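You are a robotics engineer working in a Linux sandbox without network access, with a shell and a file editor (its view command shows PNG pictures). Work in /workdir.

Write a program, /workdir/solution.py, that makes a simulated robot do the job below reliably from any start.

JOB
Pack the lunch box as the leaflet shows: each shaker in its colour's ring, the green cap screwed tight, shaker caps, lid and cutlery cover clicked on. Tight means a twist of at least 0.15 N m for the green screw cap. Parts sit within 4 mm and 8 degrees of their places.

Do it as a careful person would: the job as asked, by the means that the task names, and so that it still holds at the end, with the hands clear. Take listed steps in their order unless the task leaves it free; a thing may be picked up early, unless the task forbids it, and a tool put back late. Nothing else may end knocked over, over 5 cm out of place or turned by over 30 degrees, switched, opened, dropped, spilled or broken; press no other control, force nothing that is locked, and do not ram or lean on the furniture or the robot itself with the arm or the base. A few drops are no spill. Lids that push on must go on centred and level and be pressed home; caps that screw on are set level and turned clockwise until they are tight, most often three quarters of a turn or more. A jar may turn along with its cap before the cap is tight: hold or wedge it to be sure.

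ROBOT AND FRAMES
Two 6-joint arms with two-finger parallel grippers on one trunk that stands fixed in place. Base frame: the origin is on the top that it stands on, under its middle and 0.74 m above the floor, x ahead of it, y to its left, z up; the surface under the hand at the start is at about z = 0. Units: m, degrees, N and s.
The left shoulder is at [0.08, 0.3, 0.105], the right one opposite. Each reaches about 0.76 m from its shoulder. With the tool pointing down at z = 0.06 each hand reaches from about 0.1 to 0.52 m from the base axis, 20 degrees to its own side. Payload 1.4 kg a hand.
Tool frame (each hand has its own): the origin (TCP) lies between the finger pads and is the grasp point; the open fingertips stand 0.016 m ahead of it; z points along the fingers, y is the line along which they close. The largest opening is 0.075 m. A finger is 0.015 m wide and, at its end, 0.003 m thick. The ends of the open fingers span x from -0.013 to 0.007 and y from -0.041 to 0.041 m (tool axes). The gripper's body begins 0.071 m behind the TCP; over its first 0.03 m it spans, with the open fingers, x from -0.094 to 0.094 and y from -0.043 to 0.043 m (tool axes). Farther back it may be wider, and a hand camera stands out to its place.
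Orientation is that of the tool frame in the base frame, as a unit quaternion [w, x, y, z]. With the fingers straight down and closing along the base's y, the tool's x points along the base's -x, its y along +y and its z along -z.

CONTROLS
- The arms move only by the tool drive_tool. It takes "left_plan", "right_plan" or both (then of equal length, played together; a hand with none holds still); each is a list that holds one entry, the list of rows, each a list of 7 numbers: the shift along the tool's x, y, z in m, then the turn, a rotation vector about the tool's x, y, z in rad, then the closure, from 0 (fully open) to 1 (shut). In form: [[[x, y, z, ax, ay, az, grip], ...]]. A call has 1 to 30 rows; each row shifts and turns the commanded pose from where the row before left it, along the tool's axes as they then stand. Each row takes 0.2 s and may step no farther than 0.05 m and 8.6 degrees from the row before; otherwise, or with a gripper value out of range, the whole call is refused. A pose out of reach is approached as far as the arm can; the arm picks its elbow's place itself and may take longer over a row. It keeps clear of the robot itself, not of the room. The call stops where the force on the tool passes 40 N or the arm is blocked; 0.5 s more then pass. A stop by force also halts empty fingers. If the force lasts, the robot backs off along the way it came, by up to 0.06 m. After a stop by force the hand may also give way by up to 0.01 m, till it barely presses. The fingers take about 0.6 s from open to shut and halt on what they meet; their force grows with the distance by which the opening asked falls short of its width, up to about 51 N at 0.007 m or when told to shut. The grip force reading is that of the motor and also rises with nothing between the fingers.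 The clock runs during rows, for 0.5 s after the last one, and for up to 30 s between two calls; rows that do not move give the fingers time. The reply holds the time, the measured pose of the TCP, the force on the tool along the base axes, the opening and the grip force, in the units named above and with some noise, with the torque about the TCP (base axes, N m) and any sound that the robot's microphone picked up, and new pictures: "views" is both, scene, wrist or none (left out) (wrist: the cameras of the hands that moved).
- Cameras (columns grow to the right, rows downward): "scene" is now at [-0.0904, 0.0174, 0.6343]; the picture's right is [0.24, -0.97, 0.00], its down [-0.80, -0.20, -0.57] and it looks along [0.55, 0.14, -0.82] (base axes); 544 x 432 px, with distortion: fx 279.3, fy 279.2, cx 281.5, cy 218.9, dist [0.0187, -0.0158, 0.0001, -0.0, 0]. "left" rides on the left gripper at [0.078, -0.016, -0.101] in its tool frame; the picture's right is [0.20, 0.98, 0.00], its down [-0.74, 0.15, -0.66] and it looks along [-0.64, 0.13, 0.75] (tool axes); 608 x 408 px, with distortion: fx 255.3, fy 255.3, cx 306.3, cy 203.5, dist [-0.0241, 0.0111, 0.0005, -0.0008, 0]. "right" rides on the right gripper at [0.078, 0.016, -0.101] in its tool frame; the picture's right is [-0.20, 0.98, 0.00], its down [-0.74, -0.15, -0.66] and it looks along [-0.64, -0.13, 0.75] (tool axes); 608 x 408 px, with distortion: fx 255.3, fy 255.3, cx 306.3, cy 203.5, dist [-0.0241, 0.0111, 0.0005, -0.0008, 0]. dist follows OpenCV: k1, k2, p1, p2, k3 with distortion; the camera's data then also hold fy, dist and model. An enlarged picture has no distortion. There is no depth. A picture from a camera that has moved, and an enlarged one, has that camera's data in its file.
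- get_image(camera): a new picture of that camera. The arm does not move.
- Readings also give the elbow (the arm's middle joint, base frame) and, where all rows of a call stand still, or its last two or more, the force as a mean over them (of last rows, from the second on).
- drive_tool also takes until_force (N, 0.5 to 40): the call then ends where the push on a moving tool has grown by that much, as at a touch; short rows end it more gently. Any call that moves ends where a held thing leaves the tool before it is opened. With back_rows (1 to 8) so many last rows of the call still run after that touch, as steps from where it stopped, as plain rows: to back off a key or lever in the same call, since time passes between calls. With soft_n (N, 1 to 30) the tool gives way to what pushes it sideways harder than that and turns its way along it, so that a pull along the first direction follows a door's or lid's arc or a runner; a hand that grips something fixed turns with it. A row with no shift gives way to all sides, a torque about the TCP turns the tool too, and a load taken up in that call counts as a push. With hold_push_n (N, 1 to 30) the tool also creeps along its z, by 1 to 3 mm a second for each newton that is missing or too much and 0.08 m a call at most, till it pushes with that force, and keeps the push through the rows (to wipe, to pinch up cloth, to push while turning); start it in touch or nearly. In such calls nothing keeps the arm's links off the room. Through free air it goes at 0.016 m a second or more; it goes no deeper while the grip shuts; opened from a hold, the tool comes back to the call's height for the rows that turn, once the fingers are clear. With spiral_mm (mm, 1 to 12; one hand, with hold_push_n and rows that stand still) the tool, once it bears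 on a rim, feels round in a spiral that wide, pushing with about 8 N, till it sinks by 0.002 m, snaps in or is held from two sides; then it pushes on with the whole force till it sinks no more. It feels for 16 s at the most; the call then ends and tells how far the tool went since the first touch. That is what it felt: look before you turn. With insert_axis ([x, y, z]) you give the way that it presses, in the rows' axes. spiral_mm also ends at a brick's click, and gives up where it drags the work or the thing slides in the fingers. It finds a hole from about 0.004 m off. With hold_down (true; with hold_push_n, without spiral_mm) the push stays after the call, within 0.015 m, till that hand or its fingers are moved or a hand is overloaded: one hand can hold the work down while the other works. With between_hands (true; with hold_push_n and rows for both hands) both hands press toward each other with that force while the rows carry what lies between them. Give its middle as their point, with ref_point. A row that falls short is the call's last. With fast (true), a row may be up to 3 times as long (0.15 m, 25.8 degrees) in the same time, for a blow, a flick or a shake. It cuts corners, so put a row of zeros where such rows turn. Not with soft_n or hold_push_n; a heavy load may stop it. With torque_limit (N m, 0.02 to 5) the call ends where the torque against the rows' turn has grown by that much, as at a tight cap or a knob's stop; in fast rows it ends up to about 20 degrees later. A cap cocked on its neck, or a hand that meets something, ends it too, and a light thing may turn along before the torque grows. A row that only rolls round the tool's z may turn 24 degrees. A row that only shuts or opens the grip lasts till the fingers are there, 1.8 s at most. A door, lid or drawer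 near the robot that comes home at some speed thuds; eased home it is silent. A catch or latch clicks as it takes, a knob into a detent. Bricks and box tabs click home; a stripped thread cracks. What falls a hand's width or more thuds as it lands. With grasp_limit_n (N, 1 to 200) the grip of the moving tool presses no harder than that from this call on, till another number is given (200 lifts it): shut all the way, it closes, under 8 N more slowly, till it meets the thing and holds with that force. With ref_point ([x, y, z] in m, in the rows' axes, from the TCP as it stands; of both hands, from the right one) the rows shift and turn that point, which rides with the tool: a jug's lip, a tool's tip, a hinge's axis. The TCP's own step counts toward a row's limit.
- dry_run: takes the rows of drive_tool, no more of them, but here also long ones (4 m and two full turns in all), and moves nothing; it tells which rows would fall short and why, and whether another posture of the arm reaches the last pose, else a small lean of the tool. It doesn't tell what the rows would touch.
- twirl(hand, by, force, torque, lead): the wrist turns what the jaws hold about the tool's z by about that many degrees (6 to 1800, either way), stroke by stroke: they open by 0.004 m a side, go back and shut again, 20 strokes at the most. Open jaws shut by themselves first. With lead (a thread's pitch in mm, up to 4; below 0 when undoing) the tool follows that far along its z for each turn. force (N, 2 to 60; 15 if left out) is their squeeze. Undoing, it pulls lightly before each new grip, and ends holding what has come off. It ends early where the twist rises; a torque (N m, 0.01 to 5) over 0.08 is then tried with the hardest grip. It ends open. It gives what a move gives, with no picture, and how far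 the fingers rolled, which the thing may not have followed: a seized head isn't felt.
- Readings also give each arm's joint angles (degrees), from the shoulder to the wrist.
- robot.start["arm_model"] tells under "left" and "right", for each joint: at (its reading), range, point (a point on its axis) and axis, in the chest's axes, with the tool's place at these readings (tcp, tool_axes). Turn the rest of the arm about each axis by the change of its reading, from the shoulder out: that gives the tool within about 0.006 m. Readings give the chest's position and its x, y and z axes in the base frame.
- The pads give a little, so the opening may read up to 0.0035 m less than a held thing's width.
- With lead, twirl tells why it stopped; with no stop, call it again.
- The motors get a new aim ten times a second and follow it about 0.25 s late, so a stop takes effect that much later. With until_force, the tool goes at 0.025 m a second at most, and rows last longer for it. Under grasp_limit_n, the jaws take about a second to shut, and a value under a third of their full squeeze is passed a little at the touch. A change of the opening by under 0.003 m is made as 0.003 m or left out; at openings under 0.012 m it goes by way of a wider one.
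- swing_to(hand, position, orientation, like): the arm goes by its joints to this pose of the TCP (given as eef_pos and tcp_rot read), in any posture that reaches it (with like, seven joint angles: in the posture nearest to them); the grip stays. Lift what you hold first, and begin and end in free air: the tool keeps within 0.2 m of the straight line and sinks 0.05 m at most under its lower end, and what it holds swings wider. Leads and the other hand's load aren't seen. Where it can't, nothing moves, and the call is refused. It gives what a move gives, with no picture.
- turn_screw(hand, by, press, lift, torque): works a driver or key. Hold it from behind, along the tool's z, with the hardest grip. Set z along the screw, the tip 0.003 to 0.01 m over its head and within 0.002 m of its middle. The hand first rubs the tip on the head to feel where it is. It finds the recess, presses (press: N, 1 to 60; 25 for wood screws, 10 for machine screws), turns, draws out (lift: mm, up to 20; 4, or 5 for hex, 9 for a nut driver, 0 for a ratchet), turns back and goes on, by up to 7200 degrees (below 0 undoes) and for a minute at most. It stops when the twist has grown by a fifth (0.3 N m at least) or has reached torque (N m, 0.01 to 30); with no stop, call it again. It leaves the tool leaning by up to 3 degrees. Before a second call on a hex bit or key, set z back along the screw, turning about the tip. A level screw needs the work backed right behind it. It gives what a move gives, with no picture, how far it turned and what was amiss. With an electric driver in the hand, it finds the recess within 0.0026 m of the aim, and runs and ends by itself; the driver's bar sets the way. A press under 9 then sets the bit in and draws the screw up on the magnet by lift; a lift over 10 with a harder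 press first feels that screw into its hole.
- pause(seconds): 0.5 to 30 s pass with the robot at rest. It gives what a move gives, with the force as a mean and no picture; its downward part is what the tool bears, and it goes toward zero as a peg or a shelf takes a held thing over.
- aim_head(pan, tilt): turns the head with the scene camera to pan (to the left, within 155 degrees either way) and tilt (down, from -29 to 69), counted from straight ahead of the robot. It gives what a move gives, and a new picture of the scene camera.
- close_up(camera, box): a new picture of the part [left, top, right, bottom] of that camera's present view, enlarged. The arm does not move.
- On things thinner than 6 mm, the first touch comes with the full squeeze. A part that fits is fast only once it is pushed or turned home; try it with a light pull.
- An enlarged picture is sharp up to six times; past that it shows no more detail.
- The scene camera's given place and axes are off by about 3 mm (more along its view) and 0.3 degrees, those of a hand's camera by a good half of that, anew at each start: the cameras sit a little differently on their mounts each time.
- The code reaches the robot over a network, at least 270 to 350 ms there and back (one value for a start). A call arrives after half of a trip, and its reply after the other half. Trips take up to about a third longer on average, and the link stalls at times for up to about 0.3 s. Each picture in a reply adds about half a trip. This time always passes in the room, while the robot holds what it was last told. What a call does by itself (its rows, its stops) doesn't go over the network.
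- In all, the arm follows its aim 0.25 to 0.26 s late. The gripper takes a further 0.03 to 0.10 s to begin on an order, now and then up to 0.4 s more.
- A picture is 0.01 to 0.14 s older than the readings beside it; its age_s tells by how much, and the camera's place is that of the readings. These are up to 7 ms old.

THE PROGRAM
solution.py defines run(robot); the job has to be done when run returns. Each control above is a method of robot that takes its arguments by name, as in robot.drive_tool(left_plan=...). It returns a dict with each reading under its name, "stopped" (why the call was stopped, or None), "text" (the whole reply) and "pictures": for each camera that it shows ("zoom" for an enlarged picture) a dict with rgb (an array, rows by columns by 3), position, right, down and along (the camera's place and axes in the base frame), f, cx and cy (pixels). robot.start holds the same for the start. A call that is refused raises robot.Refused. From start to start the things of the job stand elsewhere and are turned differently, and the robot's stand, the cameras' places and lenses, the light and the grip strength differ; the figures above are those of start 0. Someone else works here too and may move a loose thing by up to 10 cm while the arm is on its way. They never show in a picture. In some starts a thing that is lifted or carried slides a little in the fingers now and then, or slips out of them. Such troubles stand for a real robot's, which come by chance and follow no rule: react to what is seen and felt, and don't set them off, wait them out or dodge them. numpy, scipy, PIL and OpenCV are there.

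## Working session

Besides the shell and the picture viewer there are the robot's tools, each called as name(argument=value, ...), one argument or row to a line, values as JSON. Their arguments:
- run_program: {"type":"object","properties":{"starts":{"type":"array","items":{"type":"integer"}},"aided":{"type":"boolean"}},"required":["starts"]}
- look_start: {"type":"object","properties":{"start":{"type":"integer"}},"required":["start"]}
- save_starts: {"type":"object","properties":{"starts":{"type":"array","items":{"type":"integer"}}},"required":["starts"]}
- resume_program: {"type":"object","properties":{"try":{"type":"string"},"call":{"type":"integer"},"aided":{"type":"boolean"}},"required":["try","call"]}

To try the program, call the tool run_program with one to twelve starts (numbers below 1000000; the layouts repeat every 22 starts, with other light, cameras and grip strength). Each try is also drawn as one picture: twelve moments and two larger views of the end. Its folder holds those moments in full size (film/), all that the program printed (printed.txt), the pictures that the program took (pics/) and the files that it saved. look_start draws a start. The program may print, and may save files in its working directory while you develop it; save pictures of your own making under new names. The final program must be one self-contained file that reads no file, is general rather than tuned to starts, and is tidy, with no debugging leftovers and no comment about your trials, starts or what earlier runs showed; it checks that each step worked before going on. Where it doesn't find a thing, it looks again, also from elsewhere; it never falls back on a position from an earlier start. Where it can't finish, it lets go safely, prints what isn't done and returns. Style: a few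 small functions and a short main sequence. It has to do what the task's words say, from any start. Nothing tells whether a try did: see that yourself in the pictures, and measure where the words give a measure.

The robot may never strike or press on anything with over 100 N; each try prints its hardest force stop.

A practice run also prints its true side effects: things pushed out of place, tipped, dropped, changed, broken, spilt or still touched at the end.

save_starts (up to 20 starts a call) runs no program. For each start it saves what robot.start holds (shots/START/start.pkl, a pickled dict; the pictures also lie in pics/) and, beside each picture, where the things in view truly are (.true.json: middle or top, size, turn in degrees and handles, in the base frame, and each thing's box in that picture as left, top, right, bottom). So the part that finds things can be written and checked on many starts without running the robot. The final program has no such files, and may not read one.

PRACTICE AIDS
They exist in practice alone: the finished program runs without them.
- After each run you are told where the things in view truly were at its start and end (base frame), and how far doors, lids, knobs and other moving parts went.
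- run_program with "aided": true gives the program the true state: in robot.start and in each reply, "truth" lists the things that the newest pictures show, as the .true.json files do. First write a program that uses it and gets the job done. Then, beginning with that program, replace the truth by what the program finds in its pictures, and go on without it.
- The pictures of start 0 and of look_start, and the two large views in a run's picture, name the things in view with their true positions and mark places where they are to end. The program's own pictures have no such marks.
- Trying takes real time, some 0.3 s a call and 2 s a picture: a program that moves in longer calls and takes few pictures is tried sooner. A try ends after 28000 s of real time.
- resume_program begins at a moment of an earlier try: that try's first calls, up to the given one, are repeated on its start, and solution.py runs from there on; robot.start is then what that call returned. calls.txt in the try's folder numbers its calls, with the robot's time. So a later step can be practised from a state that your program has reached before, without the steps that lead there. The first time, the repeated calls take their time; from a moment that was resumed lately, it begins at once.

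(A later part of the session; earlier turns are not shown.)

```bash
cd /workdir; cat src/g_arm.py src/k_plan.py src/c_parts.py
```

```text
# ---------------------------------------------------------------- arms

LAG = np.array([0.45, 0.55, 0.7, 0.8, 0.8, 0.68])
STIFFNESS = np.radians([80, 80, 80, 10, 10, 10])
ROW_UNITS = np.repeat([0.001, np.pi / 180], 3)
WIDEST, SINK = 75.0, (0, 0, -10)
# An arm's errors: shift of its foot, offsets of its joints, give of its big and small joints, pose of its tool.
USUAL_ERRORS = np.r_[np.zeros(9), 0.07, 0.5, np.zeros(6)]
ERROR_SPREAD = np.r_[8, 8, 8, 1, 1, 1, 2.5, 2.5, 2.5, 0.04, 0.2, 1.2, 1.2, 1.2, 0.2, 0.2, 0.2]


class Trouble(Exception):
    """A step did not work."""


def joint_errors(errors, joints):
    return errors[3:9] + np.repeat(errors[9:11], 3) * burden(joints)


def true_tool(hand, errors, joints):
    return pose(errors[:3]) @ tool_at(hand, joints + joint_errors(errors, joints)) @ pose(errors[11:14], errors[14:])


class Arm:
    """One arm. `joints` are as read, `goal` is where they were last sent, and `pose` is where the tool truly is."""

    def __init__(self, robot, hand):
        self.robot, self.hand = robot, hand
        self.errors, self.lag = USUAL_ERRORS.copy(), {way: LAG.copy() for way in (-1, 1)}
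        self.aim, self.sent, self.sense, self.sag = None, None, np.zeros(6), np.zeros(6)
        self.closure, self.squeeze, self.push, self.snapped, self.refused = 0.0, 200, 0, False, []
        self.read(robot.start)
        self.goal = self.joints
        self.frame = View(robot.start['pictures'][hand])
        self.mount = self.stated_mount = inv(tool_at(hand, self.joints)) @ self.frame.pose

    def read(self, reply):
        rotation = Rotation.from_quat(np.roll(reply[self.hand + '_tcp_rot'], -1)).as_rotvec(degrees=True)
        self.joints = joints_for(self.hand, pose(1000 * np.array(reply[self.hand + '_eef_pos']), rotation))
        self.opening, self.torque = 1000 * reply[self.hand + '_opening'], reply[self.hand + '_moment'][2]
        self.clench = reply[self.hand + '_grasp_force']
        self.load = reply.get(self.hand + '_mean force', reply[self.hand + '_contact_force'])[2]
        self.snapped |= 'snap' in reply.get('text', '')

    @property
    def pose(self):
        return self.tool(self.joints)

    @property
    def gape(self):
        """How wide the fingers are open, or are about to be."""
        return max(self.opening, (1 - self.closure) * WIDEST)

    def tool(self, joints):
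        return true_tool(self.hand, self.errors, joints)

    def camera(self, joints, errors):
        return true_tool(self.hand, errors, joints) @ self.mount

    def solve(self, tool):
        """The joint readings at which the tool truly has this pose."""
        joints = joints_for(self.hand, pose(-self.errors[:3]) @ tool @ pose(-self.errors[11:14], -self.errors[14:]))
        return joints - joint_errors(self.errors, joints - self.errors[3:9])

    def bodies(self):
        limbs = links(self.hand, self.joints + joint_errors(self.errors, self.joints))
        return hand_bodies(self.pose, self.opening) + [(solids, pose(self.errors[:3]) @ at) for solids, at in zip(LIMBS, limbs)]

    def regain(self):
        """Makes the commanded pose known again. It drifts with time, and jumps when either arm is stopped."""
        self.sense, self.sag, self.push = np.zeros(6), np.zeros(6), 0
        for rise in (0, 8, 20):
            aim = np.clip(joints_for(self.hand, shift(z=rise) @ tool_at(self.hand, self.joints)), LOWEST, HIGHEST)
            tool = tool_at(self.hand, aim)
            tool[:3, 3] = tool[:3, 3].round(1)
            orientation = np.roll(Rotation.from_matrix(tool[:3, :3]).as_quat(), 1)
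            try:
                self.read(self.robot.swing_to(hand=self.hand, position=list(tool[:3, 3] / 1000), orientation=list(orientation)))
            except self.robot.Refused:
                continue
            self.aim, self.goal, self.sent = aim, aim, tool
            return
        self.aim, self.goal, self.sent = self.joints, self.joints, tool_at(self.hand, self.joints)

    def _rows(self, aim):
        """The fewest rows that take the command to these joint angles. The robot takes rows to four decimals."""
        aim = np.clip(aim, LOWEST - (0, 0, 1.5, 0, 0, 0), HIGHEST)
        for count in range(int(abs(aim - self.aim).max() / 12) + 1, 200):
            sent, rows = self.sent, []
            for joints in np.linspace(self.aim, aim, count + 1)[1:]:
                rows.append((twist(inv(sent) @ tool_at(self.hand, joints)) * ROW_UNITS).round(4))
                sent = sent @ pose(*np.split(rows[-1] / ROW_UNITS, 2))
            if (norm(np.reshape(rows / ROW_UNITS, (-1, 2, 3)), axis=2) < (45, 8.4)).all():
                break
        self.aim, self.sent = aim, sent
        return [[*row, self.closure] for row in rows]

    def command(self, aims):
        """Sends the command through these joint angles, and lets the arm come to rest unless it pushes.

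        When a light grip settles, the robot takes that for a loss and stops; then the move is taken up again."""
        rows = [row for aim in [*aims, *[aims[-1]] * (0 if self.push else 2)] for row in self._rows(aim)]
        for first in range(0, len(rows), 30):
            reply = self.robot.drive_tool(**{self.hand + '_plan': [rows[first:first + 30]]}, grasp_limit_n=self.squeeze)
            self.read(reply)
            if 'out of reach' in reply['text'] and 'at its end' not in reply['text']:
                self.refused.append(self.joints)
            if reply['stopped'] or 'out of reach' in reply['text']:
                meant = self.goal, self.sense, self.sag, self.push
                self.regain()
                if self.squeeze < LIGHT and self.clench > 0.7 and 'left the tool' in str(reply['stopped']):
                    self.goal, self.sense, self.sag, self.push = meant
                    return self.command(aims[norm(np.subtract(aims, self.joints), axis=1).argmin():])
                raise Trouble(f'the {self.hand} arm was stopped: {reply["stopped"] or "out of reach"}')

    def lead(self, joints, force):
        """How far the command has to lead the soft joints for the tool to push straight down."""
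        heights = np.array([tool_at(self.hand, joints + step)[2, 3] for step in np.r_[np.zeros((1, 6)), 0.01 * np.eye(6)]])
        return -force * np.degrees(heights[1:] - heights[0]) / 10 / STIFFNESS

    def follow(self, path):
        """Takes the joints along a path. The command leads each joint by what its friction holds it back."""
        if self.aim is None:
            self.regain()
        aims = []
        for joints in path:
            moved = joints - self.goal
            self.sense, self.goal = np.where(abs(moved) > 0.03, np.sign(moved), self.sense), joints
            lag = np.where(self.sense > 0, self.lag[1], self.lag[-1]) + (0, 0.055 * abs(burden(joints)[1]), 0, 0, 0, 0)
            aims.append(joints + self.sense * lag + self.sag + (self.push and self.lead(joints, self.push)))
        self.command(aims)

    def land(self, tool, within, path, onward):
        """Brings the tool to a pose, each joint the way that it will go on, and again while it is off. Learns friction."""
        joints, self.sag = self.solve(tool), np.zeros(6)
        sense = np.where(self.solve(shift(*onward) @ tool) - joints < -0.1, -1, 1)
        for _ in range(6):
            self.follow([*path, *(joints - sense * back for back in (1.5, 1.5, 0.9, 0.5, 0.2, 0))])
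            slight = np.clip(joints - self.joints, -0.3, 0.3)
            for way, lag in self.lag.items():
                self.lag[way] = np.clip(lag + 0.3 * (sense == way) * way * slight, LAG - 0.35, LAG + 0.35)
            if norm((self.pose - tool)[:3, 3] * (1, 1, 0.3)) < within:
                break
            path, self.sag = (), self.sag + 0.7 * np.clip(joints - self.joints - slight, -1.5, 1.5)

    def line(self, start, end, step):
        """The joint angles along a straight line between two poses of the tool."""
        way = twist(inv(start) @ end)
        shares = np.linspace(0, 1, int(max(norm(way[:3]), 1.5 * norm(way[3:])) / step) + 2)[1:]
        return [self.solve(start @ pose(share * way[:3], share * way[3:])) for share in shares]

    def slide(self, tool, step=8):
        self.follow(self.line(self.tool(self.goal), tool, step))

    def settle(self, tool, soft=False):
        """Lowers the tool onto a pose, by short stages that make up for the joints' lag, or till it meets something.
        Gives how far it is left above the pose."""
        start = self.tool(self.goal)[2, 3] - tool[2, 3]
        for up in [up for up in (20, 16, 12, 8, 4) if up < start - 1] + [0, 0, 0]:
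            turning_back = self.sense * (self.solve(shift(z=up) @ tool) - self.goal) < -0.03
            self.sag = self.sag * ~turning_back
            self.slide(shift(z=up) @ tool, 8 if up == 20 else 2)
            short = self.pose[2, 3] - tool[2, 3]
            if self.load > (3.5 if soft else 4.5) and short > up + 1 or not up and short < 0.7:
                break
            self.sag = self.sag + 0.7 * np.clip(self.goal - self.joints, -1, 1)
        note('    settle', up, round(self.load, 1), twist(inv(tool) @ self.pose)[:3].round(1))
        return short

    def feel(self):
        """Feels round for the hole that a held thing stands beside, and pushes it in."""
        rows = [[[0, 0, 0, 0, 0, 0, self.closure]] * 3]
        self.read(self.robot.drive_tool(**{self.hand + '_plan': rows}, grasp_limit_n=self.squeeze, hold_push_n=10,
                                        spiral_mm=5, insert_axis=list(-self.pose[2, :3])))
        self.regain()

    def press(self, force):
        self.push = force
        self.follow([self.goal])

    def relax(self):
        """Takes all load off what the tool touches."""
        self.sense, self.sag, self.push, self.goal = np.zeros(6), np.zeros(6), 0, self.joints
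        self.follow([self.goal])

    def grip(self, opening, force=200):
        """Moves the fingers. The jolt of that can make the robot stop; then they are told once more."""
        self.closure, self.squeeze = float(np.clip(1 - opening / WIDEST, 0, 1)), force
        try:
            self.command([self.aim])
        except Trouble:
            self.command([self.aim])

    def look(self, points=None):
        """A picture from the hand's camera: all of it, or enlarged to show some points."""
        if points is None:
            view = View(self.robot.get_image(camera=self.hand)['pictures'][self.hand])
        else:
            self.frame.pose = self.camera(self.joints, self.errors)
            view = View(self.robot.close_up(camera=self.hand, box=self.frame.crop(points))['pictures']['zoom'])
        self.joints = view.joints = joints_for(self.hand, view.pose @ inv(self.stated_mount))
        view.opening = self.opening
        return self.place(view)

    def place(self, view):
        """Gives a view of this arm its true pose, and the hand as a screen."""
        view.pose = self.camera(view.joints, self.errors)
        view.screens = hand_bodies(self.tool(view.joints), view.opening)
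        return view
# ---------------------------------------------------------------- choosing how to hold things

# `grasp` is the tool's pose in the thing's frame. It leans by `tilt` along the jaws and by `sway` across them.
Hold = namedtuple('Hold', 'arm grasp width gape tilt sway')
STROKE = 30


def holds(scene, part, tilts=(0, 12, -12, 24, -24, 35, -35, 45, -45, -55), sways=None):
    """The ways to hold a part, each with its cost. A ball takes any lean, anything else is set askew by a sway."""
    (low, high), ball = part.kind.pads, part.kind is TOMATO
    for tilt, sway in product(tilts, sways or ((0, 13, -13) if ball else (0,))):
        axes = turn(y=-tilt) @ DOWN
        x, _, z = carried(axes, PAD).T
        middle = x[z - z.min() < high - low].mean()
        if part.fallen:  # The fingertips have to stay above the table.
            middle = max(middle, x.max() + 2 - part.kind.half) if tilt > 0 else min(middle, x.min() - 2 + part.kind.half)
        pad = pose((0, 0, (low + high) / 2), (sway, 0, 0)) @ shift(-middle, 0, (low - high) / 2 - z.min())
        for (angle, along, across, width), arm in product(part.kind.holds, scene.arms):
            cost = (tilt / 15) ** 2 + (sway / (15 if ball else 7)) ** 2 + 5 * part.failures.count((arm.hand, tilt))
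            gape = width + 5 + (0 if ball else abs(sway) / 2)
            yield cost, Hold(arm, turn(z=angle) @ shift(along, across) @ pad @ axes, width, gape, tilt, sway)


def headroom(scene, part, at):
    """How far a part has to rise from a pose to be clear over all that is near."""
    near = [other for other in scene.parts.values() if other is not part and other.known and other.kind is not LEAFLET
            and apart(other.pose, at) < other.kind.radius + part.kind.radius + 20]
    return max([other.pose[2, 3] + other.kind.height + 10 - at[2, 3] for other in near] + [part.kind.height - part.kind.pads[0] + 18, 30])


def way_in(kind):
    """The poses, from its target, that a part goes through. A divider dips its near end in and pushes the box along by
    it, which leaves room for the far end."""
    return [shift(-kind.half - out, 0, up) @ turn(y=-np.degrees(dip / kind.half)) @ shift(kind.half)
            for out, up, dip in ((-6, 43.4, 12), (3.5, 29, 12), (8, 28, 1), (3, 6, 0)) if kind.thin]


def strain(part, hold, joints):
    """The cost of pressing a part on in a posture. The robot stops where the command leads the tool by about 140 mm,
    or where the command meets its guard."""
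    hand, aim = hold.arm.hand, joints + hold.arm.lead(joints, 30)
    give = norm((tool_at(hand, aim) - tool_at(hand, joints))[:3, 3])
    return np.clip(give - 100, 0, 50) ** 2 / 60 + np.clip(5 - crowding(aim, hold.width), 0, 30) + (not part.kind.period) * (hold.tilt / 11) ** 2


def stance(scene, part, at, hold):
    """Of the tool poses for a hold on a part at a pose, the best: its cost and the pose."""
    rise = headroom(scene, part, at)
    pressed = part.kind in (BLACK_CAP, WHITE_CAP, GREEN_CAP, LID, COVER) and at[2, 3] > 25
    extras = [turn(z=-STROKE), turn(z=STROKE)] if part.kind is GREEN_CAP and pressed else way_in(part.kind)[:2]
    options = []
    for spin in np.arange(0, 360, part.kind.period or 15):
        tool = at @ turn(z=spin) @ hold.grasp
        if ease(scene, hold.arm, tool, hold.gape) > 1:
            tools = [shift(z=up) @ tool for up in (0, 8, 20, rise)] + [at @ turn(z=spin) @ extra @ hold.grasp for extra in extras]
            spare = min(ease(scene, hold.arm, each, hold.gape) for each in (tool, *tools[3:]))
            if spare > 1:
                joints = hold.arm.solve(tool)
                options.append((max(2 - spare / 5, 0) ** 2 + (joints[5] / 150) ** 2 + (pressed and strain(part, hold, joints)), tools))
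    if not options:
        return np.inf, None
    costs, tools = (np.array(column) for column in zip(*options))
    gaps = room(scene, np.concatenate(tools), *hand_points(hold.arm.hand, hold.gape), part).reshape(len(tools), -1).min(1)
    costs += np.maximum(8 - gaps, 0) ** 2 / 6 + np.maximum(1.5 - gaps, 0) ** 2 * 5
    return costs.min(), tools[costs.argmin(), 0]


def rated(scene, part, at, options):
    """Pairs of cost and hold, with the cost of a stance at a pose added; the best first."""
    options = [(cost + stance(scene, part, at, hold)[0], hold) for cost, hold in options]
    return sorted((option for option in options if option[0] < 100), key=lambda option: option[0])


def free_spots(scene, part):
    """The poses on the table where a part would lie well clear of all others."""
    spots = np.array([pose((x, y, 0), (0, 0, angle)) for x in range(100, 520, 20) for y in range(-460, 720, 20)
                      for angle in np.arange(0, part.kind.period or 1, 30)])
    outline = part.kind.hem[:len(part.kind.hem) // 2]
    spots = spots[[scene.beyond(carried(spot, outline)).max() < 20 for spot in spots]]
    points = np.concatenate([outline * (share, share, 0) + (0, 0, 17) for share in (1, 0.65, 0.25)])
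    gaps = [room(scene, batch, points, np.full(len(points), 16), part) for batch in np.array_split(spots, len(spots) // 100)]
    return spots[np.concatenate(gaps) > 0]


def stretch(arm, points, least, most):
    """How far some points lie nearer to an arm or farther from it than is handy."""
    distance = norm(points[..., :2] - foot(arm.hand)[:2], axis=-1)
    return np.maximum(least - distance, 0) + np.maximum(distance - most, 0)


def turn_round(scene, part):
    """A hold from above on a fallen part, and a spot to lay it on with its top toward that arm, which can then stand it up."""
    spots = free_spots(scene, part)
    for _, hold in rated(scene, part, part.pose, holds(scene, part, (60, -70, 75, 90, -90, 105, -110, 125, -125)))[:3]:
        awkward = stretch(hold.arm, spots[:, :3, 3], 370, 430) + 0.1 * norm(spots[:, :2, 3] - part.pose[:2, 3], axis=1)
        for spot, veer in product(spots[np.argsort(awkward)[:40:4]], (0, 40, -40, 80, -80)):
            spot = spot @ turn(z=heading(foot(hold.arm.hand) - spot[:3, 3]) + veer) @ part.kind.toppled
            if stance(scene, part, spot, hold)[0] < 8 and rated(scene, part, spot, holds(scene, part, (45, -45))):
                return hold, spot
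    raise Trouble(f'no hand can get at the {part.name}')


def plan(scene, part, target):
    """How to take a part to a target: the hold, and the spot where it first has to be put down for another, if any."""
    takes, gives = (rated(scene, part, at, holds(scene, part)) for at in (part.steady, target))
    if not gives:
        raise Trouble(f'no hand can get at the place of the {part.name}')
    best = [(cost, hold, None) for cost, hold in rated(scene, part, target, takes)[:1]] or [(np.inf, None, None)]
    if part.fallen and (not takes or takes[0][0] > 40):
        return turn_round(scene, part)
    if not takes and not part.kind.thin and part.kind is not COVER:
        takes = rated(scene, part, part.steady, holds(scene, part, sways=(14, -14, 26, -26)))
    if not takes:
        return None, None
    if best[0][0] > takes[0][0] + gives[0][0] + 8 and not part.kind.thin:
        spots = free_spots(scene, part)
        awkward = sum(stretch(each[0][1].arm, spots[:, :3, 3], 250, 370) for each in (takes, gives))
        for spot in spots[np.argsort(awkward + 0.05 * norm(spots[:, :2, 3] - target[:2, 3], axis=1))[:60:4]]:
            first, second = (rated(scene, part, spot, each[:4]) for each in (takes, gives))
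            if first and second:
                best.append((first[0][0] + second[0][0] + 8, first[0][1], spot))
    cost, hold, spot = min(best, key=lambda option: option[0])
    note('plan', part.name, round(cost, 1), hold and (hold.arm.hand, hold.tilt + hold.sway / 100), None if spot is None else twist(spot)[[0, 1, 5]].round(), round(takes[0][0], 1), round(gives[0][0], 1))
    if hold is None:
        raise Trouble(f'there is no way to bring the {part.name} to its place')
    return hold, spot
# ---------------------------------------------------------------- parts

# For each colour: its tint less that of the table's wood, and how much that varies.
COLOURS = {
    'wood': ((0, 0, 0), (0.45, 0.04, 0.06)),
    'teal': ((-0.5, -0.85, 0.27), (0.6, 0.22, 0.08)),
    'white': ((0.25, -0.12, 0.21), (0.3, 0.04, 0.05)),
    'black': ((-1.3, -0.08, 0.17), (0.3, 0.1, 0.1)),
    'steel': ((-0.27, -0.11, 0.18), (0.2, 0.04, 0.05)),
    'green': ((-0.33, -0.55, -0.65), (0.4, 0.12, 0.2)),
    'orange': ((-0.29, 0.43, -0.58), (0.4, 0.08, 0.2)),
    'tomato': ((-0.33, 0.18, -1.2), (0.4, 0.06, 0.3)),
    'blue': ((-0.15, -0.62, 0.65), (0.4, 0.14, 0.12)),
    'yellow': ((-0.1, 0.02, -0.39), (0.3, 0.1, 0.11)),
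    'amber': ((-0.69, 0.1, -0.6), (0.3, 0.05, 0.18)),
    'slate': ((-0.23, -0.21, 0.47), (0.35, 0.06, 0.06)),
    'walnut': ((-1.0, 0.18, -0.15), (0.3, 0.06, 0.08)),
    'oak': ((-0.4, 0.06, -0.12), (0.3, 0.05, 0.08)),
    'robot': ((-1.2, -0.1, 0.2), (0.4, 0.1, 0.1)),
}
LIGHT = 5  # A grip under so many newtons is one for soft food.


class Kind:
    """A kind of thing, with its origin under its middle and x along its length.

    It looks the same after a turn by `period` (0: round). The first `telling` solids are those to search for, in
    steps of `step`, at the height `foot`; a find needs that `merit`. Each of the `holds` is a heading, a place along
    and across it, and the width there; the fingers cover the heights `pads` and close with `force`."""

    def __init__(self, solids, period, step, telling=1, merit=0.45, foot=0, holds=(), pads=(0, 0), force=50):
        self.solids, self.period, self.step, self.merit, self.foot = solids, period, step, merit, foot
        self.holds, self.pads, self.force, self.soft = holds, pads, force, force < LIGHT
        self.rims = [(solid.colour, *solid.rim(32 // telling)) for solid in solids[:telling]]
        self.hem = np.concatenate([np.c_[places, spans[:, k]] for _, places, _, spans in self.rims for k in (0, 1)])
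        self.points = np.concatenate([solid.points for solid in solids])
        self.radius, (self.half, _, self.height) = norm(self.points[:, :2], axis=1).max(), self.points.max(0)
        self.thin, self.small = np.ptp(self.points[:, 1]) < 5, self.radius < 55
        self.toppled = shift(z=self.half) @ turn(y=90) @ shift(z=-self.height / 2)

    @cached_property
    def on_side(self):
        """The kind of thing that this one is when it has toppled."""
        return Kind([Solid(solid.colour, carried(self.toppled, solid.points)) for solid in self.solids], 360, 3, len(self.solids))


def ring(colour, bore, x):
    """A ring on the box's floor, with its lead-in."""
    return [Solid(colour, drum(bore + 3, FLOOR, 11.1, x, ROW), drum(bore, FLOOR, 11.1, x, ROW)),
            Solid(colour, drum(bore + 3, 11.1, 13.3, x, ROW), lathe([(bore, 11.1), (bore + 2.8, 13.3)], x, ROW))]


def slot(angle, wall):
    """The two ribs on a wall of the box that take a divider."""
    profile = ((2, FLOOR), (5, FLOOR), (2, 35.5), (5, 39.5), (4.2, 39.5))
    return [Solid('teal', carried(turn(z=angle), [(x, side * y, z) for x in (wall - 5, wall) for y, z in profile])) for side in (-1, 1)]


def shaker(colour):
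    solids = [Solid(colour, drum(10, 0, 35.5)), Solid('steel', lathe([(8.1, 35.5), (8.1, 40.5), (7, 42.7)]))]
    return Kind(solids, 0, 2.5, 2, holds=[(0, 0, 0, 20)], pads=(19, 35), force=25)


def shaker_cap(colour):
    return Kind([Solid(colour, lathe([(11.9, 0), (11.9, 11.2), (7, 12)]))], 0, 2.5, merit=0.57, holds=[(0, 0, 0, 23.8)], pads=(1.5, 11))


def cutlery(colour, head):
    solids = [Solid(colour, rounded(93, 10.2, 0, 8, 2.8, -21)), Solid(colour, head)]
    return Kind(solids, 360, 3, 2, merit=0.52, foot=12, holds=[(0, -5, 0, 10), (180, 5, 0, 10)], pads=(2, 8), force=25)


def divider(length, notch, place):
    """It is held toward one end, so that the hand's camera sees that end."""
    solids = [Solid('white', np.r_[block(length, 3, 2, 34), block(length - 4, 3, 0, 36)], block(4, 3, notch, notch + 18))]
    return Kind(solids, 180, 5, foot=6, holds=[(0, place, 0, 3)], pads=(18, 36))


FLOOR, ROW = 3.6, 35.75
POT_X, SALT_X, PEPPER_X, SEATS_X = 28.6, 66.6, 95.3, (88.7, 22.9, 55.8)
BOX = Kind([Solid('teal', block(226, 146, 0, 42), block(220, 140, FLOOR, 42)),
            *ring('white', 10.75, SALT_X), *ring('black', 10.75, PEPPER_X), *ring('teal', 20.75, POT_X),
            *slot(0, 110), *slot(90, 70), *slot(180, 110), *slot(270, 70),
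            *(Solid('teal', drum(11, FLOOR, 5.5, x, -ROW), drum(8, FLOOR, 5.5, x, -ROW)) for x in SEATS_X)], 360, 9,
           holds=[(angle, 25, across, 3) for angle, across in ((0, 71.5), (0, -71.5), (180, 71.5), (180, -71.5))], pads=(26, 42))
LID = Kind([Solid('teal', block(233.5, 153.5, 0, 25)),
            Solid('teal', np.r_[block(149.5, 55.5, 25, 35.8), block(145.3, 51.3, 38, 38)], block(144.5, 50.5, 25, 38)),
            Solid('teal', block(144.5, 2.6, 25, 34.3))], 180, 9, holds=[(0, 0, 0, 55.5)], pads=(27, 38))
COVER = Kind([Solid('white', block(157, 62.6, 0, 9)), Solid('white', block(48.5, 11.4, 9, 20))], 180, 5,
             holds=[(0, 0, 0, 12), (90, 0, 0, 50)], pads=(10.5, 20))
LONG_DIVIDER, SHORT_DIVIDER = divider(219, 18, -55), divider(139, 0, -24)
ICE_PACK = Kind([Solid('blue', rounded(92, 46, 0, 36, 5.7))], 180, 5, holds=[(0, 0, 0, 46)], pads=(19, 33), force=25)
FRITTATA = Kind([Solid('yellow', rounded(42.6, 42.6, 0, 30, 2.7))], 90, 4, holds=[(0, 0, 0, 43)], pads=(13, 28), force=3)
TOMATO = Kind([Solid('tomato', globe(12.3) + (0, 0, 12))], 0, 2.5, holds=[(0, 0, 0, 24)], pads=(8.5, 18), force=3)
POT = Kind([Solid('amber', drum(20, 0, 34)), Solid('white', lathe([(17.2, 34), (17.2, 42.7), (16, 44)]), drum(14, 34, 44))],
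           0, 2.5, 2, holds=[(0, 0, 0, 40)], pads=(18, 34), force=15)
SALT, PEPPER, WHITE_CAP, BLACK_CAP = shaker('white'), shaker('black'), shaker_cap('white'), shaker_cap('black')
GREEN_CAP = Kind([Solid('green', lathe([(21.2, 0), (21.2, 11.9), (18.5, 15.5)]))], 0, 3, holds=[(0, 0, 0, 43)], pads=(1.5, 12))
SPOON = cutlery('green', lathe([(6, 0.2), (10, 8)]) * (2.24, 1, 1) + (46, 0, 0))
FORK = cutlery('orange', np.r_[block(31.5, 20, 2.5, 5.5, 51.75), block(1, 9, 2.5, 5.5, 25.5)])

LEAFLET = Kind([Solid('teal', carried(turn(y=30), block(0.6, 94.5, 13, 75, -0.3, -150))),
                Solid('white', [(x, y, z) for x, z in ((0, 0), (151, 262), (186, 0)) for y in (-213, 213)])], 360, 8)
BOARD = Kind([Solid('walnut', block(240, 226, 0, 10)), Solid('yellow', block(214, 200, 10, 40))], 180, 9, merit=0.2)
TRAY = Kind([Solid('slate', block(146, 62, 0, 6))], 180, 6)
DISH = Kind([Solid('white', block(163, 46, 0, 6))], 180, 5)
RACK = Kind([Solid('oak', block(100, 15, 0, 19, 0, y)) for y in (-31, -13, 13, 31)], 180, 5)
REST = Kind([Solid('oak', block(10, 86, 0, 12, x)) for x in (-42, 42)], 180, 5)
RACKED = Kind([Solid('white', block(219, 3, 6, 42, 0, 22)), Solid('white', block(139, 3, 6, 42, 0, -22)), *RACK.solids], 360, 5, 2)

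THINGS = {'leaflet': LEAFLET, 'box': BOX, 'lid': LID, 'cover': COVER, 'rack': RACK, 'long divider': LONG_DIVIDER,
          'short divider': SHORT_DIVIDER, 'board': BOARD, 'tray': TRAY, 'dish': DISH, 'ice pack': ICE_PACK,
          'pot': POT, 'frittata 1': FRITTATA, 'frittata 2': FRITTATA, 'tomato 1': TOMATO, 'tomato 2': TOMATO,
          'tomato 3': TOMATO, 'salt shaker': SALT, 'pepper shaker': PEPPER, 'green cap': GREEN_CAP, 'white cap': WHITE_CAP,
          'black cap': BLACK_CAP, 'spoon': SPOON, 'fork': FORK, 'rest': REST}
```

```bash
cd /workdir; ls runs/039_start184 | head -30; grep -n "TRUE" runs/039_start184/log.txt | cut -c1-300 | head -30; sed -n 1,60p runs/039_start184/printed.txt | cut -c1-300; cat tmp/xc.py; cat tmp/at.py; cat dev/pic.py
```

```text
calls.txt
ck_calibrated.pkl
ck_frittata_1.pkl
ck_frittata_2.pkl
ck_ice_pack.pkl
ck_long_divider.pkl
ck_short_divider.pkl
ck_tomato_1.pkl
ck_tomato_2.pkl
film
film.png
fits
kept.pkl
lags.pkl
log.pkl
log.txt
pics
printed.txt
solution.py
30:  TRUE [1. 0. 4. 0.] tilt 0 top 40
53:  TRUE [ 1.  0.  4. 90.] tilt 0 top 40
72:  TRUE [-79. -36.   4. -90.] tilt 0 top 34
92:  TRUE [-29. -36.   4. -89.] tilt 0 top 34
123:  TRUE [-56.  34.   4. 180.] tilt 0 top 40
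142:  TRUE [  90.  -35.    2. -110.] tilt 10 top 30
161:  TRUE [ 24. -36.   3. -48.] tilt 4 top 29
calls 629 t 1348.0 cpu 72 MB 319
import sys,pickle; sys.path.insert(0,'/workdir/dev')
from lib import *
d='/workdir/runs/'+sys.argv[1]; h=sys.argv[2]; a,b=map(int,sys.argv[3:5])
L=pickle.load(open(d+'/log.pkl','rb')); G={g[0]:g for g in pickle.load(open(d+'/lags.pkl','rb')) if g[1]==h}
for n,name,k,r in L:
    if a<=n<=b and h+'_eef_pos' in r:
        j=r[h+'_joint angles']; print(n,name[:5],len(k.get(h+'_plan',[[]])[0]),j[:2]+j[3:],[round(1000*x) for x in r[h+'_eef_pos']],'op %.1f'%(1000*r[h+'_opening']),r[h+'_grasp_force'],r[h+'_contact_force'],'aim',G[n][4].round(1) if n in G else '')
"""at.py RUN x y z first last [mm]: crops of all pictures that show a point."""
import sys; sys.path.insert(0,'dev')
from lib import *
run='runs/'+sys.argv[1]; P=np.array(sys.argv[2:5],float); a,b=map(int,sys.argv[5:7]); mm=float(sys.argv[7]) if len(sys.argv)>7 else 60
L=[c for c in pickle.load(open(run+'/log.pkl','rb')) if c[1] in('get_image','close_up','aim_head')]
F=sorted(glob.glob(run+'/pics/*.png'),key=lambda f:int(os.path.basename(f).split('_')[0]))[-len(L):]
ims=[]
for c,f in zip(L,F):
    if a<=c[0]<=b and c[1]!='aim_head':
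        v=View(load_pic(f)); px=v.pixels(P)
        if v.inside(px,5) and len(ims)<10:
            s=int(mm*v.focal[0]/norm(v.eye-P)); x,y=px.astype(int)
            im=cv2.copyMakeBorder(v.rgb,s,s,s,s,0)[y:y+2*s,x:x+2*s]
            ims.append(cv2.putText(cv2.resize(im,(200,200),interpolation=cv2.INTER_CUBIC),str(c[0])+c[2]['camera'][0],(3,15),0,.5,(255,0,0)))
ims+=[np.zeros((200,200,3),np.uint8)]*(-len(ims)%5)
cv2.imwrite('tmp/a.png',np.vstack([np.hstack(ims[i:i+5]) for i in range(0,len(ims),5)])[:,:,::-1])
"""pic.py RUN call...: the pictures taken at (or first after) these calls, side by side in tmp/a.png."""
import sys,pickle,glob,os; sys.path.insert(0,'/workdir/dev')
from mont import mont
run='/workdir/runs/'+sys.argv[1]; L=pickle.load(open(run+'/log.pkl','rb'))
P=[c for c in L if c[1] in('get_image','close_up','aim_head')]
F=sorted(glob.glob(run+'/pics/*.png'),key=lambda f:int(os.path.basename(f).split('_')[0]))[-len(P):]
K=[[i for i,c in enumerate(P) if c[0]>=int(n)][0] for n in sys.argv[2:]]
mont([F[k] for k in K],'/workdir/tmp/a.png',min(len(K),3),0.85,[P[k][0] for k in K])
```

```bash
cd /workdir; python3 tmp/xc.py 039_start184 right 372 430 | cut -c1-200; grep -v "blur\| at \[" runs/039_start184/log.txt | sed 's/  */ /g' | awk '/--- frittata 1/{c=1} /--- tomato 3/{c=0} c' | cut -c1-170 | head -130
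```

```text
372 drive 0 [-75.2, -15.6, 73.5, 76.1, 91.3, 1.0] [125, -559, 342] op 29.5 0.1 [0.8, 0.3, -1.0] aim 
373 drive 0 [-75.2, -15.6, 73.5, 76.1, 91.3, 1.0] [125, -559, 342] op 29.5 0.0 [0.4, 0.2, -0.7] aim 
374 drive 0 [-75.2, -15.6, 73.5, 76.1, 91.3, 1.0] [125, -559, 342] op 29.5 0.0 [-0.1, 1.0, -1.0] aim 
376 swing 0 [-75.2, -15.6, 73.5, 76.1, 91.3, 1.0] [125, -559, 342] op 29.5 0.0 [0.9, 1.2, 0.0] aim 
377 drive 0 [-75.2, -15.6, 73.4, 76.1, 91.3, 1.0] [125, -559, 342] op 29.5 0.1 [0.4, -0.3, 0.0] aim 
378 drive 0 [-75.2, -15.6, 73.4, 76.1, 91.3, 1.0] [125, -559, 342] op 29.5 0.1 [0.4, -1.0, 0.2] aim 
379 swing 0 [-75.2, -15.6, 73.7, 76.1, 91.3, 1.1] [125, -559, 341] op 29.5 0.0 [0.8, -0.6, 2.0] aim 
380 drive 27 [1.6, 44.7, 57.6, 78.2, 88.6, -42.3] [483, -314, 59] op 54.4 0.1 [1.6, -0.5, 0.9] aim [  1.8  46.   58.2  77.8  89.3 -41.9]
382 drive 8 [1.6, 45.2, 57.8, 78.1, 88.7, -42.5] [483, -314, 54] op 41.4 0.0 [-0.6, -0.1, 0.6] aim [  1.8  46.4  58.1  77.6  89.3 -41.9]
384 drive 4 [1.6, 45.0, 59.8, 75.8, 88.7, -42.4] [484, -314, 47] op 41.4 0.1 [4.3, -0.1, 0.2] aim [  1.8  43.6  60.9  74.9  89.2 -41.9]
385 drive 5 [1.6, 44.9, 61.6, 74.1, 88.7, -42.2] [484, -314, 39] op 41.4 0.1 [3.6, 0.2, 0.6] aim [  1.8  43.7  62.2  73.7  89.2 -41.9]
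386 drive 5 [1.6, 44.9, 61.9, 73.6, 88.7, -42.2] [484, -314, 38] op 41.4 0.0 [4.3, -0.2, 0.8] aim [  1.8  43.7  62.7  73.2  89.1 -42. ]
387 drive 5 [1.6, 45.2, 63.0, 72.9, 88.7, -42.2] [482, -314, 31] op 41.4 0.0 [0.2, 0.2, 1.3] aim [  1.7  46.5  63.6  72.4  88.9 -42.1]
388 drive 5 [1.5, 45.6, 63.5, 72.2, 88.7, -42.3] [483, -314, 26] op 41.4 0.0 [0.9, 0.0, 0.4] aim [  1.6  46.7  64.2  71.5  88.8 -42.3]
389 drive 5 [1.5, 45.6, 64.6, 70.9, 88.7, -42.2] [483, -314, 22] op 41.4 0.0 [0.4, 0.3, 1.3] aim [  1.7  46.7  65.   70.5  88.8 -42.4]
390 drive 3 [1.5, 45.6, 64.6, 71.0, 88.7, -42.2] [483, -314, 22] op 41.4 0.1 [0.5, -0.4, -0.3] aim [  1.5  45.6  64.5  71.   88.7 -42.3]
391 drive 3 [1.5, 45.6, 64.6, 71.0, 88.7, -42.2] [483, -314, 22] op 23.8 0.1 [0.2, 0.2, 1.1] aim [  1.5  45.6  64.5  71.   88.7 -42.3]
392 drive 3 [1.5, 45.6, 64.6, 71.0, 88.7, -42.2] [483, -314, 22] op 28.4 0.1 [0.0, 0.3, -0.3] aim [  1.5  45.6  64.5  71.   88.7 -42.3]
393 drive 3 [1.5, 45.6, 64.6, 71.0, 88.7, -42.2] [483, -314, 22] op 21.6 0.1 [0.3, -0.1, 0.5] aim [  1.5  45.6  64.5  71.   88.7 -42.3]
394 drive 3 [1.5, 45.6, 64.6, 71.0, 88.7, -42.2] [483, -314, 22] op 28.4 0.1 [-0.7, 0.5, 0.7] aim [  1.5  45.6  64.5  71.   88.7 -42.3]
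395 drive 3 [1.5, 45.6, 64.6, 71.0, 88.7, -42.2] [483, -314, 22] op 22.7 0.1 [0.7, 0.8, -0.1] aim [  1.5  45.6  64.5  71.   88.7 -42.3]
396 drive 3 [1.5, 45.6, 64.6, 71.0, 88.7, -42.2] [483, -314, 22] op 28.4 0.0 [0.6, -0.1, 0.4] aim [  1.5  45.6  64.5  71.   88.7 -42.3]
397 drive 3 [1.5, 45.6, 64.6, 71.0, 88.7, -42.2] [483, -314, 22] op 22.3 0.1 [-0.4, -0.3, -0.4] aim [  1.5  45.6  64.5  71.   88.7 -42.3]
398 drive 3 [1.5, 45.6, 64.6, 71.0, 88.7, -42.2] [483, -314, 22] op 29.5 0.1 [0.4, 0.1, 0.1] aim [  1.5  45.6  64.5  71.   88.7 -42.3]
399 drive 3 [1.5, 45.6, 64.6, 71.0, 88.7, -42.2] [483, -314, 22] op 29.5 0.0 [-0.2, -0.6, 0.0] aim [  1.5  45.6  64.4  71.   88.7 -42.2]
400 drive 3 [1.5, 45.6, 64.6, 71.0, 88.7, -42.2] [483, -314, 22] op 32.4 0.1 [0.1, -1.2, 0.7] aim [  1.5  45.6  64.4  71.   88.7 -42.2]
401 drive 7 [1.6, 45.2, 57.7, 78.7, 88.6, -42.3] [481, -314, 55] op 32.4 0.1 [0.0, -0.1, -1.9] aim [  1.5  43.6  56.7  79.3  88.6 -43.1]
402 swing 0 [1.6, 45.2, 57.7, 78.8, 88.7, -42.5] [481, -314, 55] op 32.4 0.1 [0.6, 0.0, 0.3] aim 
403 drive 17 [-2.2, 34.3, 74.4, 60.4, 88.1, -1.3] [482, -312, 58] op 53.6 0.0 [-0.8, -0.1, 0.8] aim [-2.  35.4 75.  59.8 88.9 -0.6]
405 drive 8 [-2.5, 35.4, 74.4, 59.1, 88.1, -1.4] [486, -314, 49] op 41.4 0.0 [-0.1, -0.5, 0.9] aim [-2.2 36.7 74.6 58.8 88.9 -0.8]
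407 drive 8 [-2.2, 36.3, 73.7, 59.0, 88.3, -1.2] [490, -312, 46] op 41.4 0.1 [-0.3, -0.2, 1.3] aim [-2.  37.6 74.  58.6 88.9 -0.6]
409 drive 4 [-2.2, 37.0, 75.9, 56.0, 88.3, -1.1] [491, -313, 32] op 41.4 0.1 [0.4, -0.5, 1.1] aim [-2.1 38.4 76.3 55.6 88.8 -0.7]
410 drive 4 [-2.3, 37.1, 76.4, 55.2, 88.3, -1.1] [492, -313, 28] op 41.4 0.0 [0.4, -0.4, -0.1] aim [-2.3 38.8 76.8 54.9 88.8 -0.9]
411 drive 4 [-2.4, 37.9, 76.5, 55.0, 88.2, -1.1] [490, -314, 22] op 41.4 0.0 [-0.3, 0.9, 1.0] aim [-2.3 39.1 77.4 54.1 88.7 -0.9]
412 drive 4 [-2.3, 37.9, 77.2, 53.9, 88.3, -1.1] [492, -313, 19] op 41.4 0.1 [-0.1, -0.4, 0.5] aim [-2.4 39.  78.4 52.8 88.7 -1. ]
413 drive 4 [-2.3, 38.0, 78.0, 53.4, 88.3, -1.2] [490, -313, 15] op 41.4 0.2 [0.2, -0.2, 5.3] aim [-2.4 39.  79.4 51.8 88.6 -1.1]
414 drive 4 [-2.5, 37.9, 78.2, 53.1, 88.2, -1.2] [490, -314, 15] op 41.4 0.0 [1.8, 0.4, 8.4] aim [-2.5 39.2 80.2 50.6 88.5 -1.2]
415 drive 3 [-2.4, 37.8, 78.2, 53.2, 88.1, -1.2] [490, -314, 16] op 41.4 0.0 [1.6, -0.7, 1.4] aim [-2.5 37.9 78.2 53.1 88.2 -1.2]
416 drive 3 [-2.5, 37.8, 78.2, 53.2, 88.1, -1.2] [490, -314, 16] op 23.4 0.1 [0.3, -0.2, 0.6] aim [-2.5 37.9 78.2 53.1 88.2 -1.2]
417 drive 3 [-2.5, 37.8, 78.2, 53.2, 88.3, -1.2] [490, -315, 16] op 29.5 0.0 [1.4, 1.2, 0.2] aim [-2.5 37.9 78.2 53.1 88.2 -1.2]
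418 drive 3 [-2.5, 37.8, 78.2, 53.2, 88.3, -1.2] [490, -314, 16] op 22.3 0.0 [1.3, -0.2, 0.9] aim [-2.5 37.9 78.2 53.1 88.2 -1.2]
419 drive 3 [-2.5, 37.8, 78.2, 53.2, 88.6, -1.3] [490, -316, 16] op 28.4 0.1 [1.1, -0.2, 0.8] aim [-2.5 37.9 78.2 53.1 88.2 -1.2]
420 drive 3 [-2.6, 37.8, 78.2, 53.2, 88.5, -1.3] [490, -316, 16] op 22.3 0.0 [1.7, -0.9, 0.5] aim [-2.5 37.9 78.2 53.1 88.2 -1.2]
421 drive 3 [-2.6, 37.8, 78.2, 53.2, 88.7, -1.4] [490, -316, 16] op 29.5 0.1 [1.3, 0.2, 0.2] aim [-2.5 37.9 78.2 53.1 88.2 -1.2]
422 drive 3 [-2.6, 37.8, 78.3, 53.2, 88.7, -1.4] [490, -316, 16] op 23.4 0.0 [0.6, 0.2, 0.9] aim [-2.5 37.9 78.2 53.1 88.2 -1.2]
423 drive 3 [-2.6, 37.8, 78.3, 53.2, 88.8, -1.4] [490, -317, 16] op 29.2 0.1 [1.9, -0.7, 0.8] aim [-2.5 37.9 78.2 53.1 88.2 -1.2]
424 drive 3 [-2.6, 37.8, 78.3, 53.2, 88.9, -1.4] [490, -318, 16] op 29.2 0.0 [1.5, -0.9, 1.0] aim [-2.5 37.8 78.1 53.3 88.8 -1.3]
425 drive 3 [-2.7, 37.7, 78.3, 53.2, 89.2, -1.5] [490, -319, 16] op 33.1 0.0 [1.9, 0.3, -0.2] aim [-2.5 37.8 78.1 53.3 88.8 -1.3]
426 drive 6 [-2.4, 36.5, 74.4, 58.6, 88.1, -1.5] [488, -313, 42] op 33.1 0.0 [-1.1, -0.7, -1.2] aim [-2.1 35.2 72.8 59.7 87.4 -1.3]
427 swing 0 [-2.4, 36.5, 74.4, 58.7, 88.2, -1.5] [488, -314, 41] op 33.1 0.1 [0.2, -0.4, 0.1] aim 
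428 drive 17 [-6.0, 48.3, 54.4, 78.5, 88.5, 40.0] [492, -312, 46] op 54.4 0.2 [-0.3, -0.5, 1.1] aim [-5.6 49.8 54.7 78.  89.2 40.7]
430 drive 21 [-0.7, 47.7, 55.3, 77.8, 88.4, -29.5] [485, -322, 46] op 54.4 0.0 [-0.6, 0.3, 1.2] aim [ -0.4  49.2  55.4  77.6  89.3 -29. ]
--- frittata 1 # 152
plan frittata 1 9.4 ('right', 24.0) None 0.0 3.7
 locate frittata 1 0.93 122 [ 0.4 0.3 -0.8 0.3 2.9 -1.6]
 locate frittata 1 0.94 400 [-1.5 0.3 1.4 -0.1 -1.2 0.6]
 settle 0 1.2 [-1.1 0.2 0.4]
 clasp 0.7 41.8 5.3
 grasp frittata 1 [-1.5 0.5 0.5 -0.1 -0.4 -0.5] opening 41.8 43 5.3
 in hand frittata 1 0.99 335 [-0.8 -0.1 1.4 -0.4 -0.6 -0.1]
 locate box 0.81 774 [ 0.6 -0.2 -1. -0.3 0.1 0.1]
 settle 0 3.2 [ 0.3 0.5 -0.5]
 down [-0.5 0.4 0.3 -0.1 0. -0.1] [ 0.5 -0.4 0.3]
 astray 0.82 0.93 [ 0.3 -0.2 0.7] [ 0.2 0.7 -1.5 -0.2 0.2 0. ]
 locate box 0.89 948 [-0.5 -0.3 -0.3 -0.3 0.2 -0.2]
 verify frittata 1 0.96 125 [-2.3 0.4 1.1 -0.5 -0.3 -0.3] [ 2.3 -0.4]
 TRUE [-79. -36. 4. -90.] tilt 0 top 34
== checkpoint frittata 1 call 188 t 482.3 cpu 39
--- frittata 2 # 188
plan frittata 2 4.3 ('right', 12.0) None 0.0 4.3
 locate frittata 2 0.87 115 [0.2 0.5 0.2 1. 0.1 0.1]
 locate frittata 2 0.95 400 [-0.2 -0. 0.8 -0.8 -0.2 -0.1]
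 settle 0 1.2 [ 0.3 -0.3 -0.1]
 clasp 0.7 42.5 2.8
 grasp frittata 2 [ 0.2 -0.3 -0.1 0.1 -0. 0.2] opening 42.5 43 2.8
 in hand frittata 2 0.96 300 [-0.6 0. 0.4 -0.3 -0.4 0. ]
 locate box 0.88 637 [-0.5 0.6 -0.4 -0. 0.2 0.3]
#213 STOP stopped in row 5 (right hand): the held thing left the tool; the commanded pose is now the measured one
 settle 0 2.6 [1.5 0.5 0. ]
 down [-1.7 0.5 -0.4 -0.1 0.3 0.1] [ 1.7 -0.5 -0.4]
 astray 0.86 0.86 [ 0.7 -0.8 0.3] [ 0.4 1.3 -1.3 -0. 0. -0.1]
 locate box 0.86 703 [-0.1 -0.2 -0.1 0. 0.2 -0. ]
 verify frittata 2 0.55 76 [-1. 0.6 0.6 -0.4 -0.2 0.5] [ 1. -0.6]
 TRUE [-29. -36. 4. -89.] tilt 0 top 34
== checkpoint frittata 2 call 221 t 545.6 cpu 40
--- ice pack # 221
plan ice pack 51.3 ('right', -45.0) [ 260. -120. 0.] 10.5 3.6
 locate ice pack 0.99 138 [-1.4 -5.7 -3.6 0. 0. 0.6]

Trouble: the right hand cannot get there with the ice pack
--- ice pack # 225
plan ice pack 16.1 ('right', 0.14) [160. -20. 90.] 4.5 3.6
 locate ice pack 1.0 174 [ 0.7 0.8 -0.6 0. -0. -0.2]
 locate ice pack 1.0 364 [-0.3 -0.1 0.5 0.1 -0.1 -0. ]
 settle 0 0.1 [ 0.1 1.7 -3.6]
 grasp ice pack [-0.7 1.7 -3.8 -0.6 0.1 0.2] opening 49.0 46 21.2
 settle 0 4.9 [-0.1 0.5 -3.3]
plan ice pack 3.6 ('left', 0.0) None 0.0 3.6
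 locate ice pack 0.82 167 [ 0.1 -0.3 4.3 -0. 0.1 0.2]
 locate ice pack 0.99 364 [ 1.4 -0. 2.5 0.2 0.1 0.2]
 settle 0 0.9 [-1. 0.2 -0.5]
 grasp ice pack [-0.8 -0. -0.8 -0.1 -0. -0.2] opening 46.1 46 21.2
 in hand ice pack 1.0 309 [ 1. 0.2 -0.8 1. -0.9 0.1]
 locate box 0.88 383 [-0.2 0.7 1.8 0.1 -0.7 -0.3]
 settle 0 2.1 [ 1.3 -0.6 -0.6]
 down [-1.5 -0.7 0.6 -0.1 0.4 0.1] [-1.5 -0.7 0.6]
 astray 0.81 0.72 [ 1. -1.5 0.2] [-0.4 1.5 0.3 0.1 -0.4 0.2]
 locate box 0.81 590 [ 0.4 -0.1 0.4 0.1 -0.3 -0. ]
 verify ice pack 0.76 160 [ 0.8 -1.2 -0. 0.7 3.1 0.3] [ 0.8 -1.2]
 TRUE [-56. 34. 4. 180.] tilt 0 top 40
== checkpoint ice pack call 297 t 711.9 cpu 43
--- tomato 1 # 297
plan tomato 1 0.6 ('right', 0.0) None 0.0 0.6
 locate tomato 1 1.0 53 [ 2.1 0.4 -2.9 -0. -0. 0. ]
 locate tomato 1 0.99 334 [-0.7 0.2 2. -0. -0. -0. ]
 settle 0 1.3 [ 0.6 -0.5 1.7]
 clasp 0.7 22.3 4.8
 grasp tomato 1 [ 1.1 -0.4 2. 0.1 0.3 0. ] opening 22.3 24 4.8
 in hand tomato 1 0.91 214 [-0.2 -0.1 0. 0. -0. 0. ]
 wide box 0.7 0.72 [-1. -0. -3.9 -0. 0.1 -0.2]
 locate box 0.7 456 [ 0.5 -1.1 -2.2 0. 0.3 0.6]
 settle 0 0.5 [-0.5 -1.1 -0.6]
 down [ 0.5 -1.2 0.6 -0.2 0.1 -0.1] [-0.5 1.2 0.6]
 locate box 0.72 442 [-0.5 0.4 -1.1 0. 0.3 -0.2]
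 verify tomato 1 0.97 38 [-0.1 0.2 -0. 0. 0. -0. ] [ 0.1 -0.2]
 TRUE [ 90. -35. 2. -110.] tilt 10 top 30
== checkpoint tomato 1 call 330 t 782.0 cpu 46
--- tomato 2 # 330
plan tomato 2 3.5 ('left', 0.13) None 0.0 0.6
 locate tomato 2 1.0 61 [-1. -1.7 6.6 0. -0. -0. ]
 locate tomato 2 0.99 364 [ 0.7 1.4 3. 0. 0. -0. ]
 locate tomato 2 0.99 364 [ 0.2 0.1 0.3 0. 0. -0. ]
 settle 0 0.5 [-0.3 0.1 -1.4]
 clasp 0.7 22.7 3.9
 grasp tomato 2 [-0.9 -0.4 -1.1 -0.2 -0.1 -0.1] opening 22.7 24 3.9
 in hand tomato 2 0.88 228 [ 1.5 0.8 0. -0. -0. 0. ]
 locate box 0.77 517 [ 0.6 0.3 2.7 0. -0.4 -0.3]
 settle 0 4.4 [ 0.1 0.4 -0.6]
 down [-0.1 0.3 0.7 0.1 -0. 0.2] [-0.3 0.2 0.7]
 locate box 0.79 553 [-0. -0.3 0.2 -0. -0.2 -0.1]
 verify tomato 2 1.0 53 [ 0.8 -0.4 0. 0. 0. 0. ] [0.9 0. ]
 TRUE [ 24. -36. 3. -48.] tilt 4 top 29
== checkpoint tomato 2 call 375 t 880.0 cpu 49
```

```bash
cd /workdir; python3 dev/pic.py 039_start184 381 383 404 406 408 429
```

```text
(no output)
```

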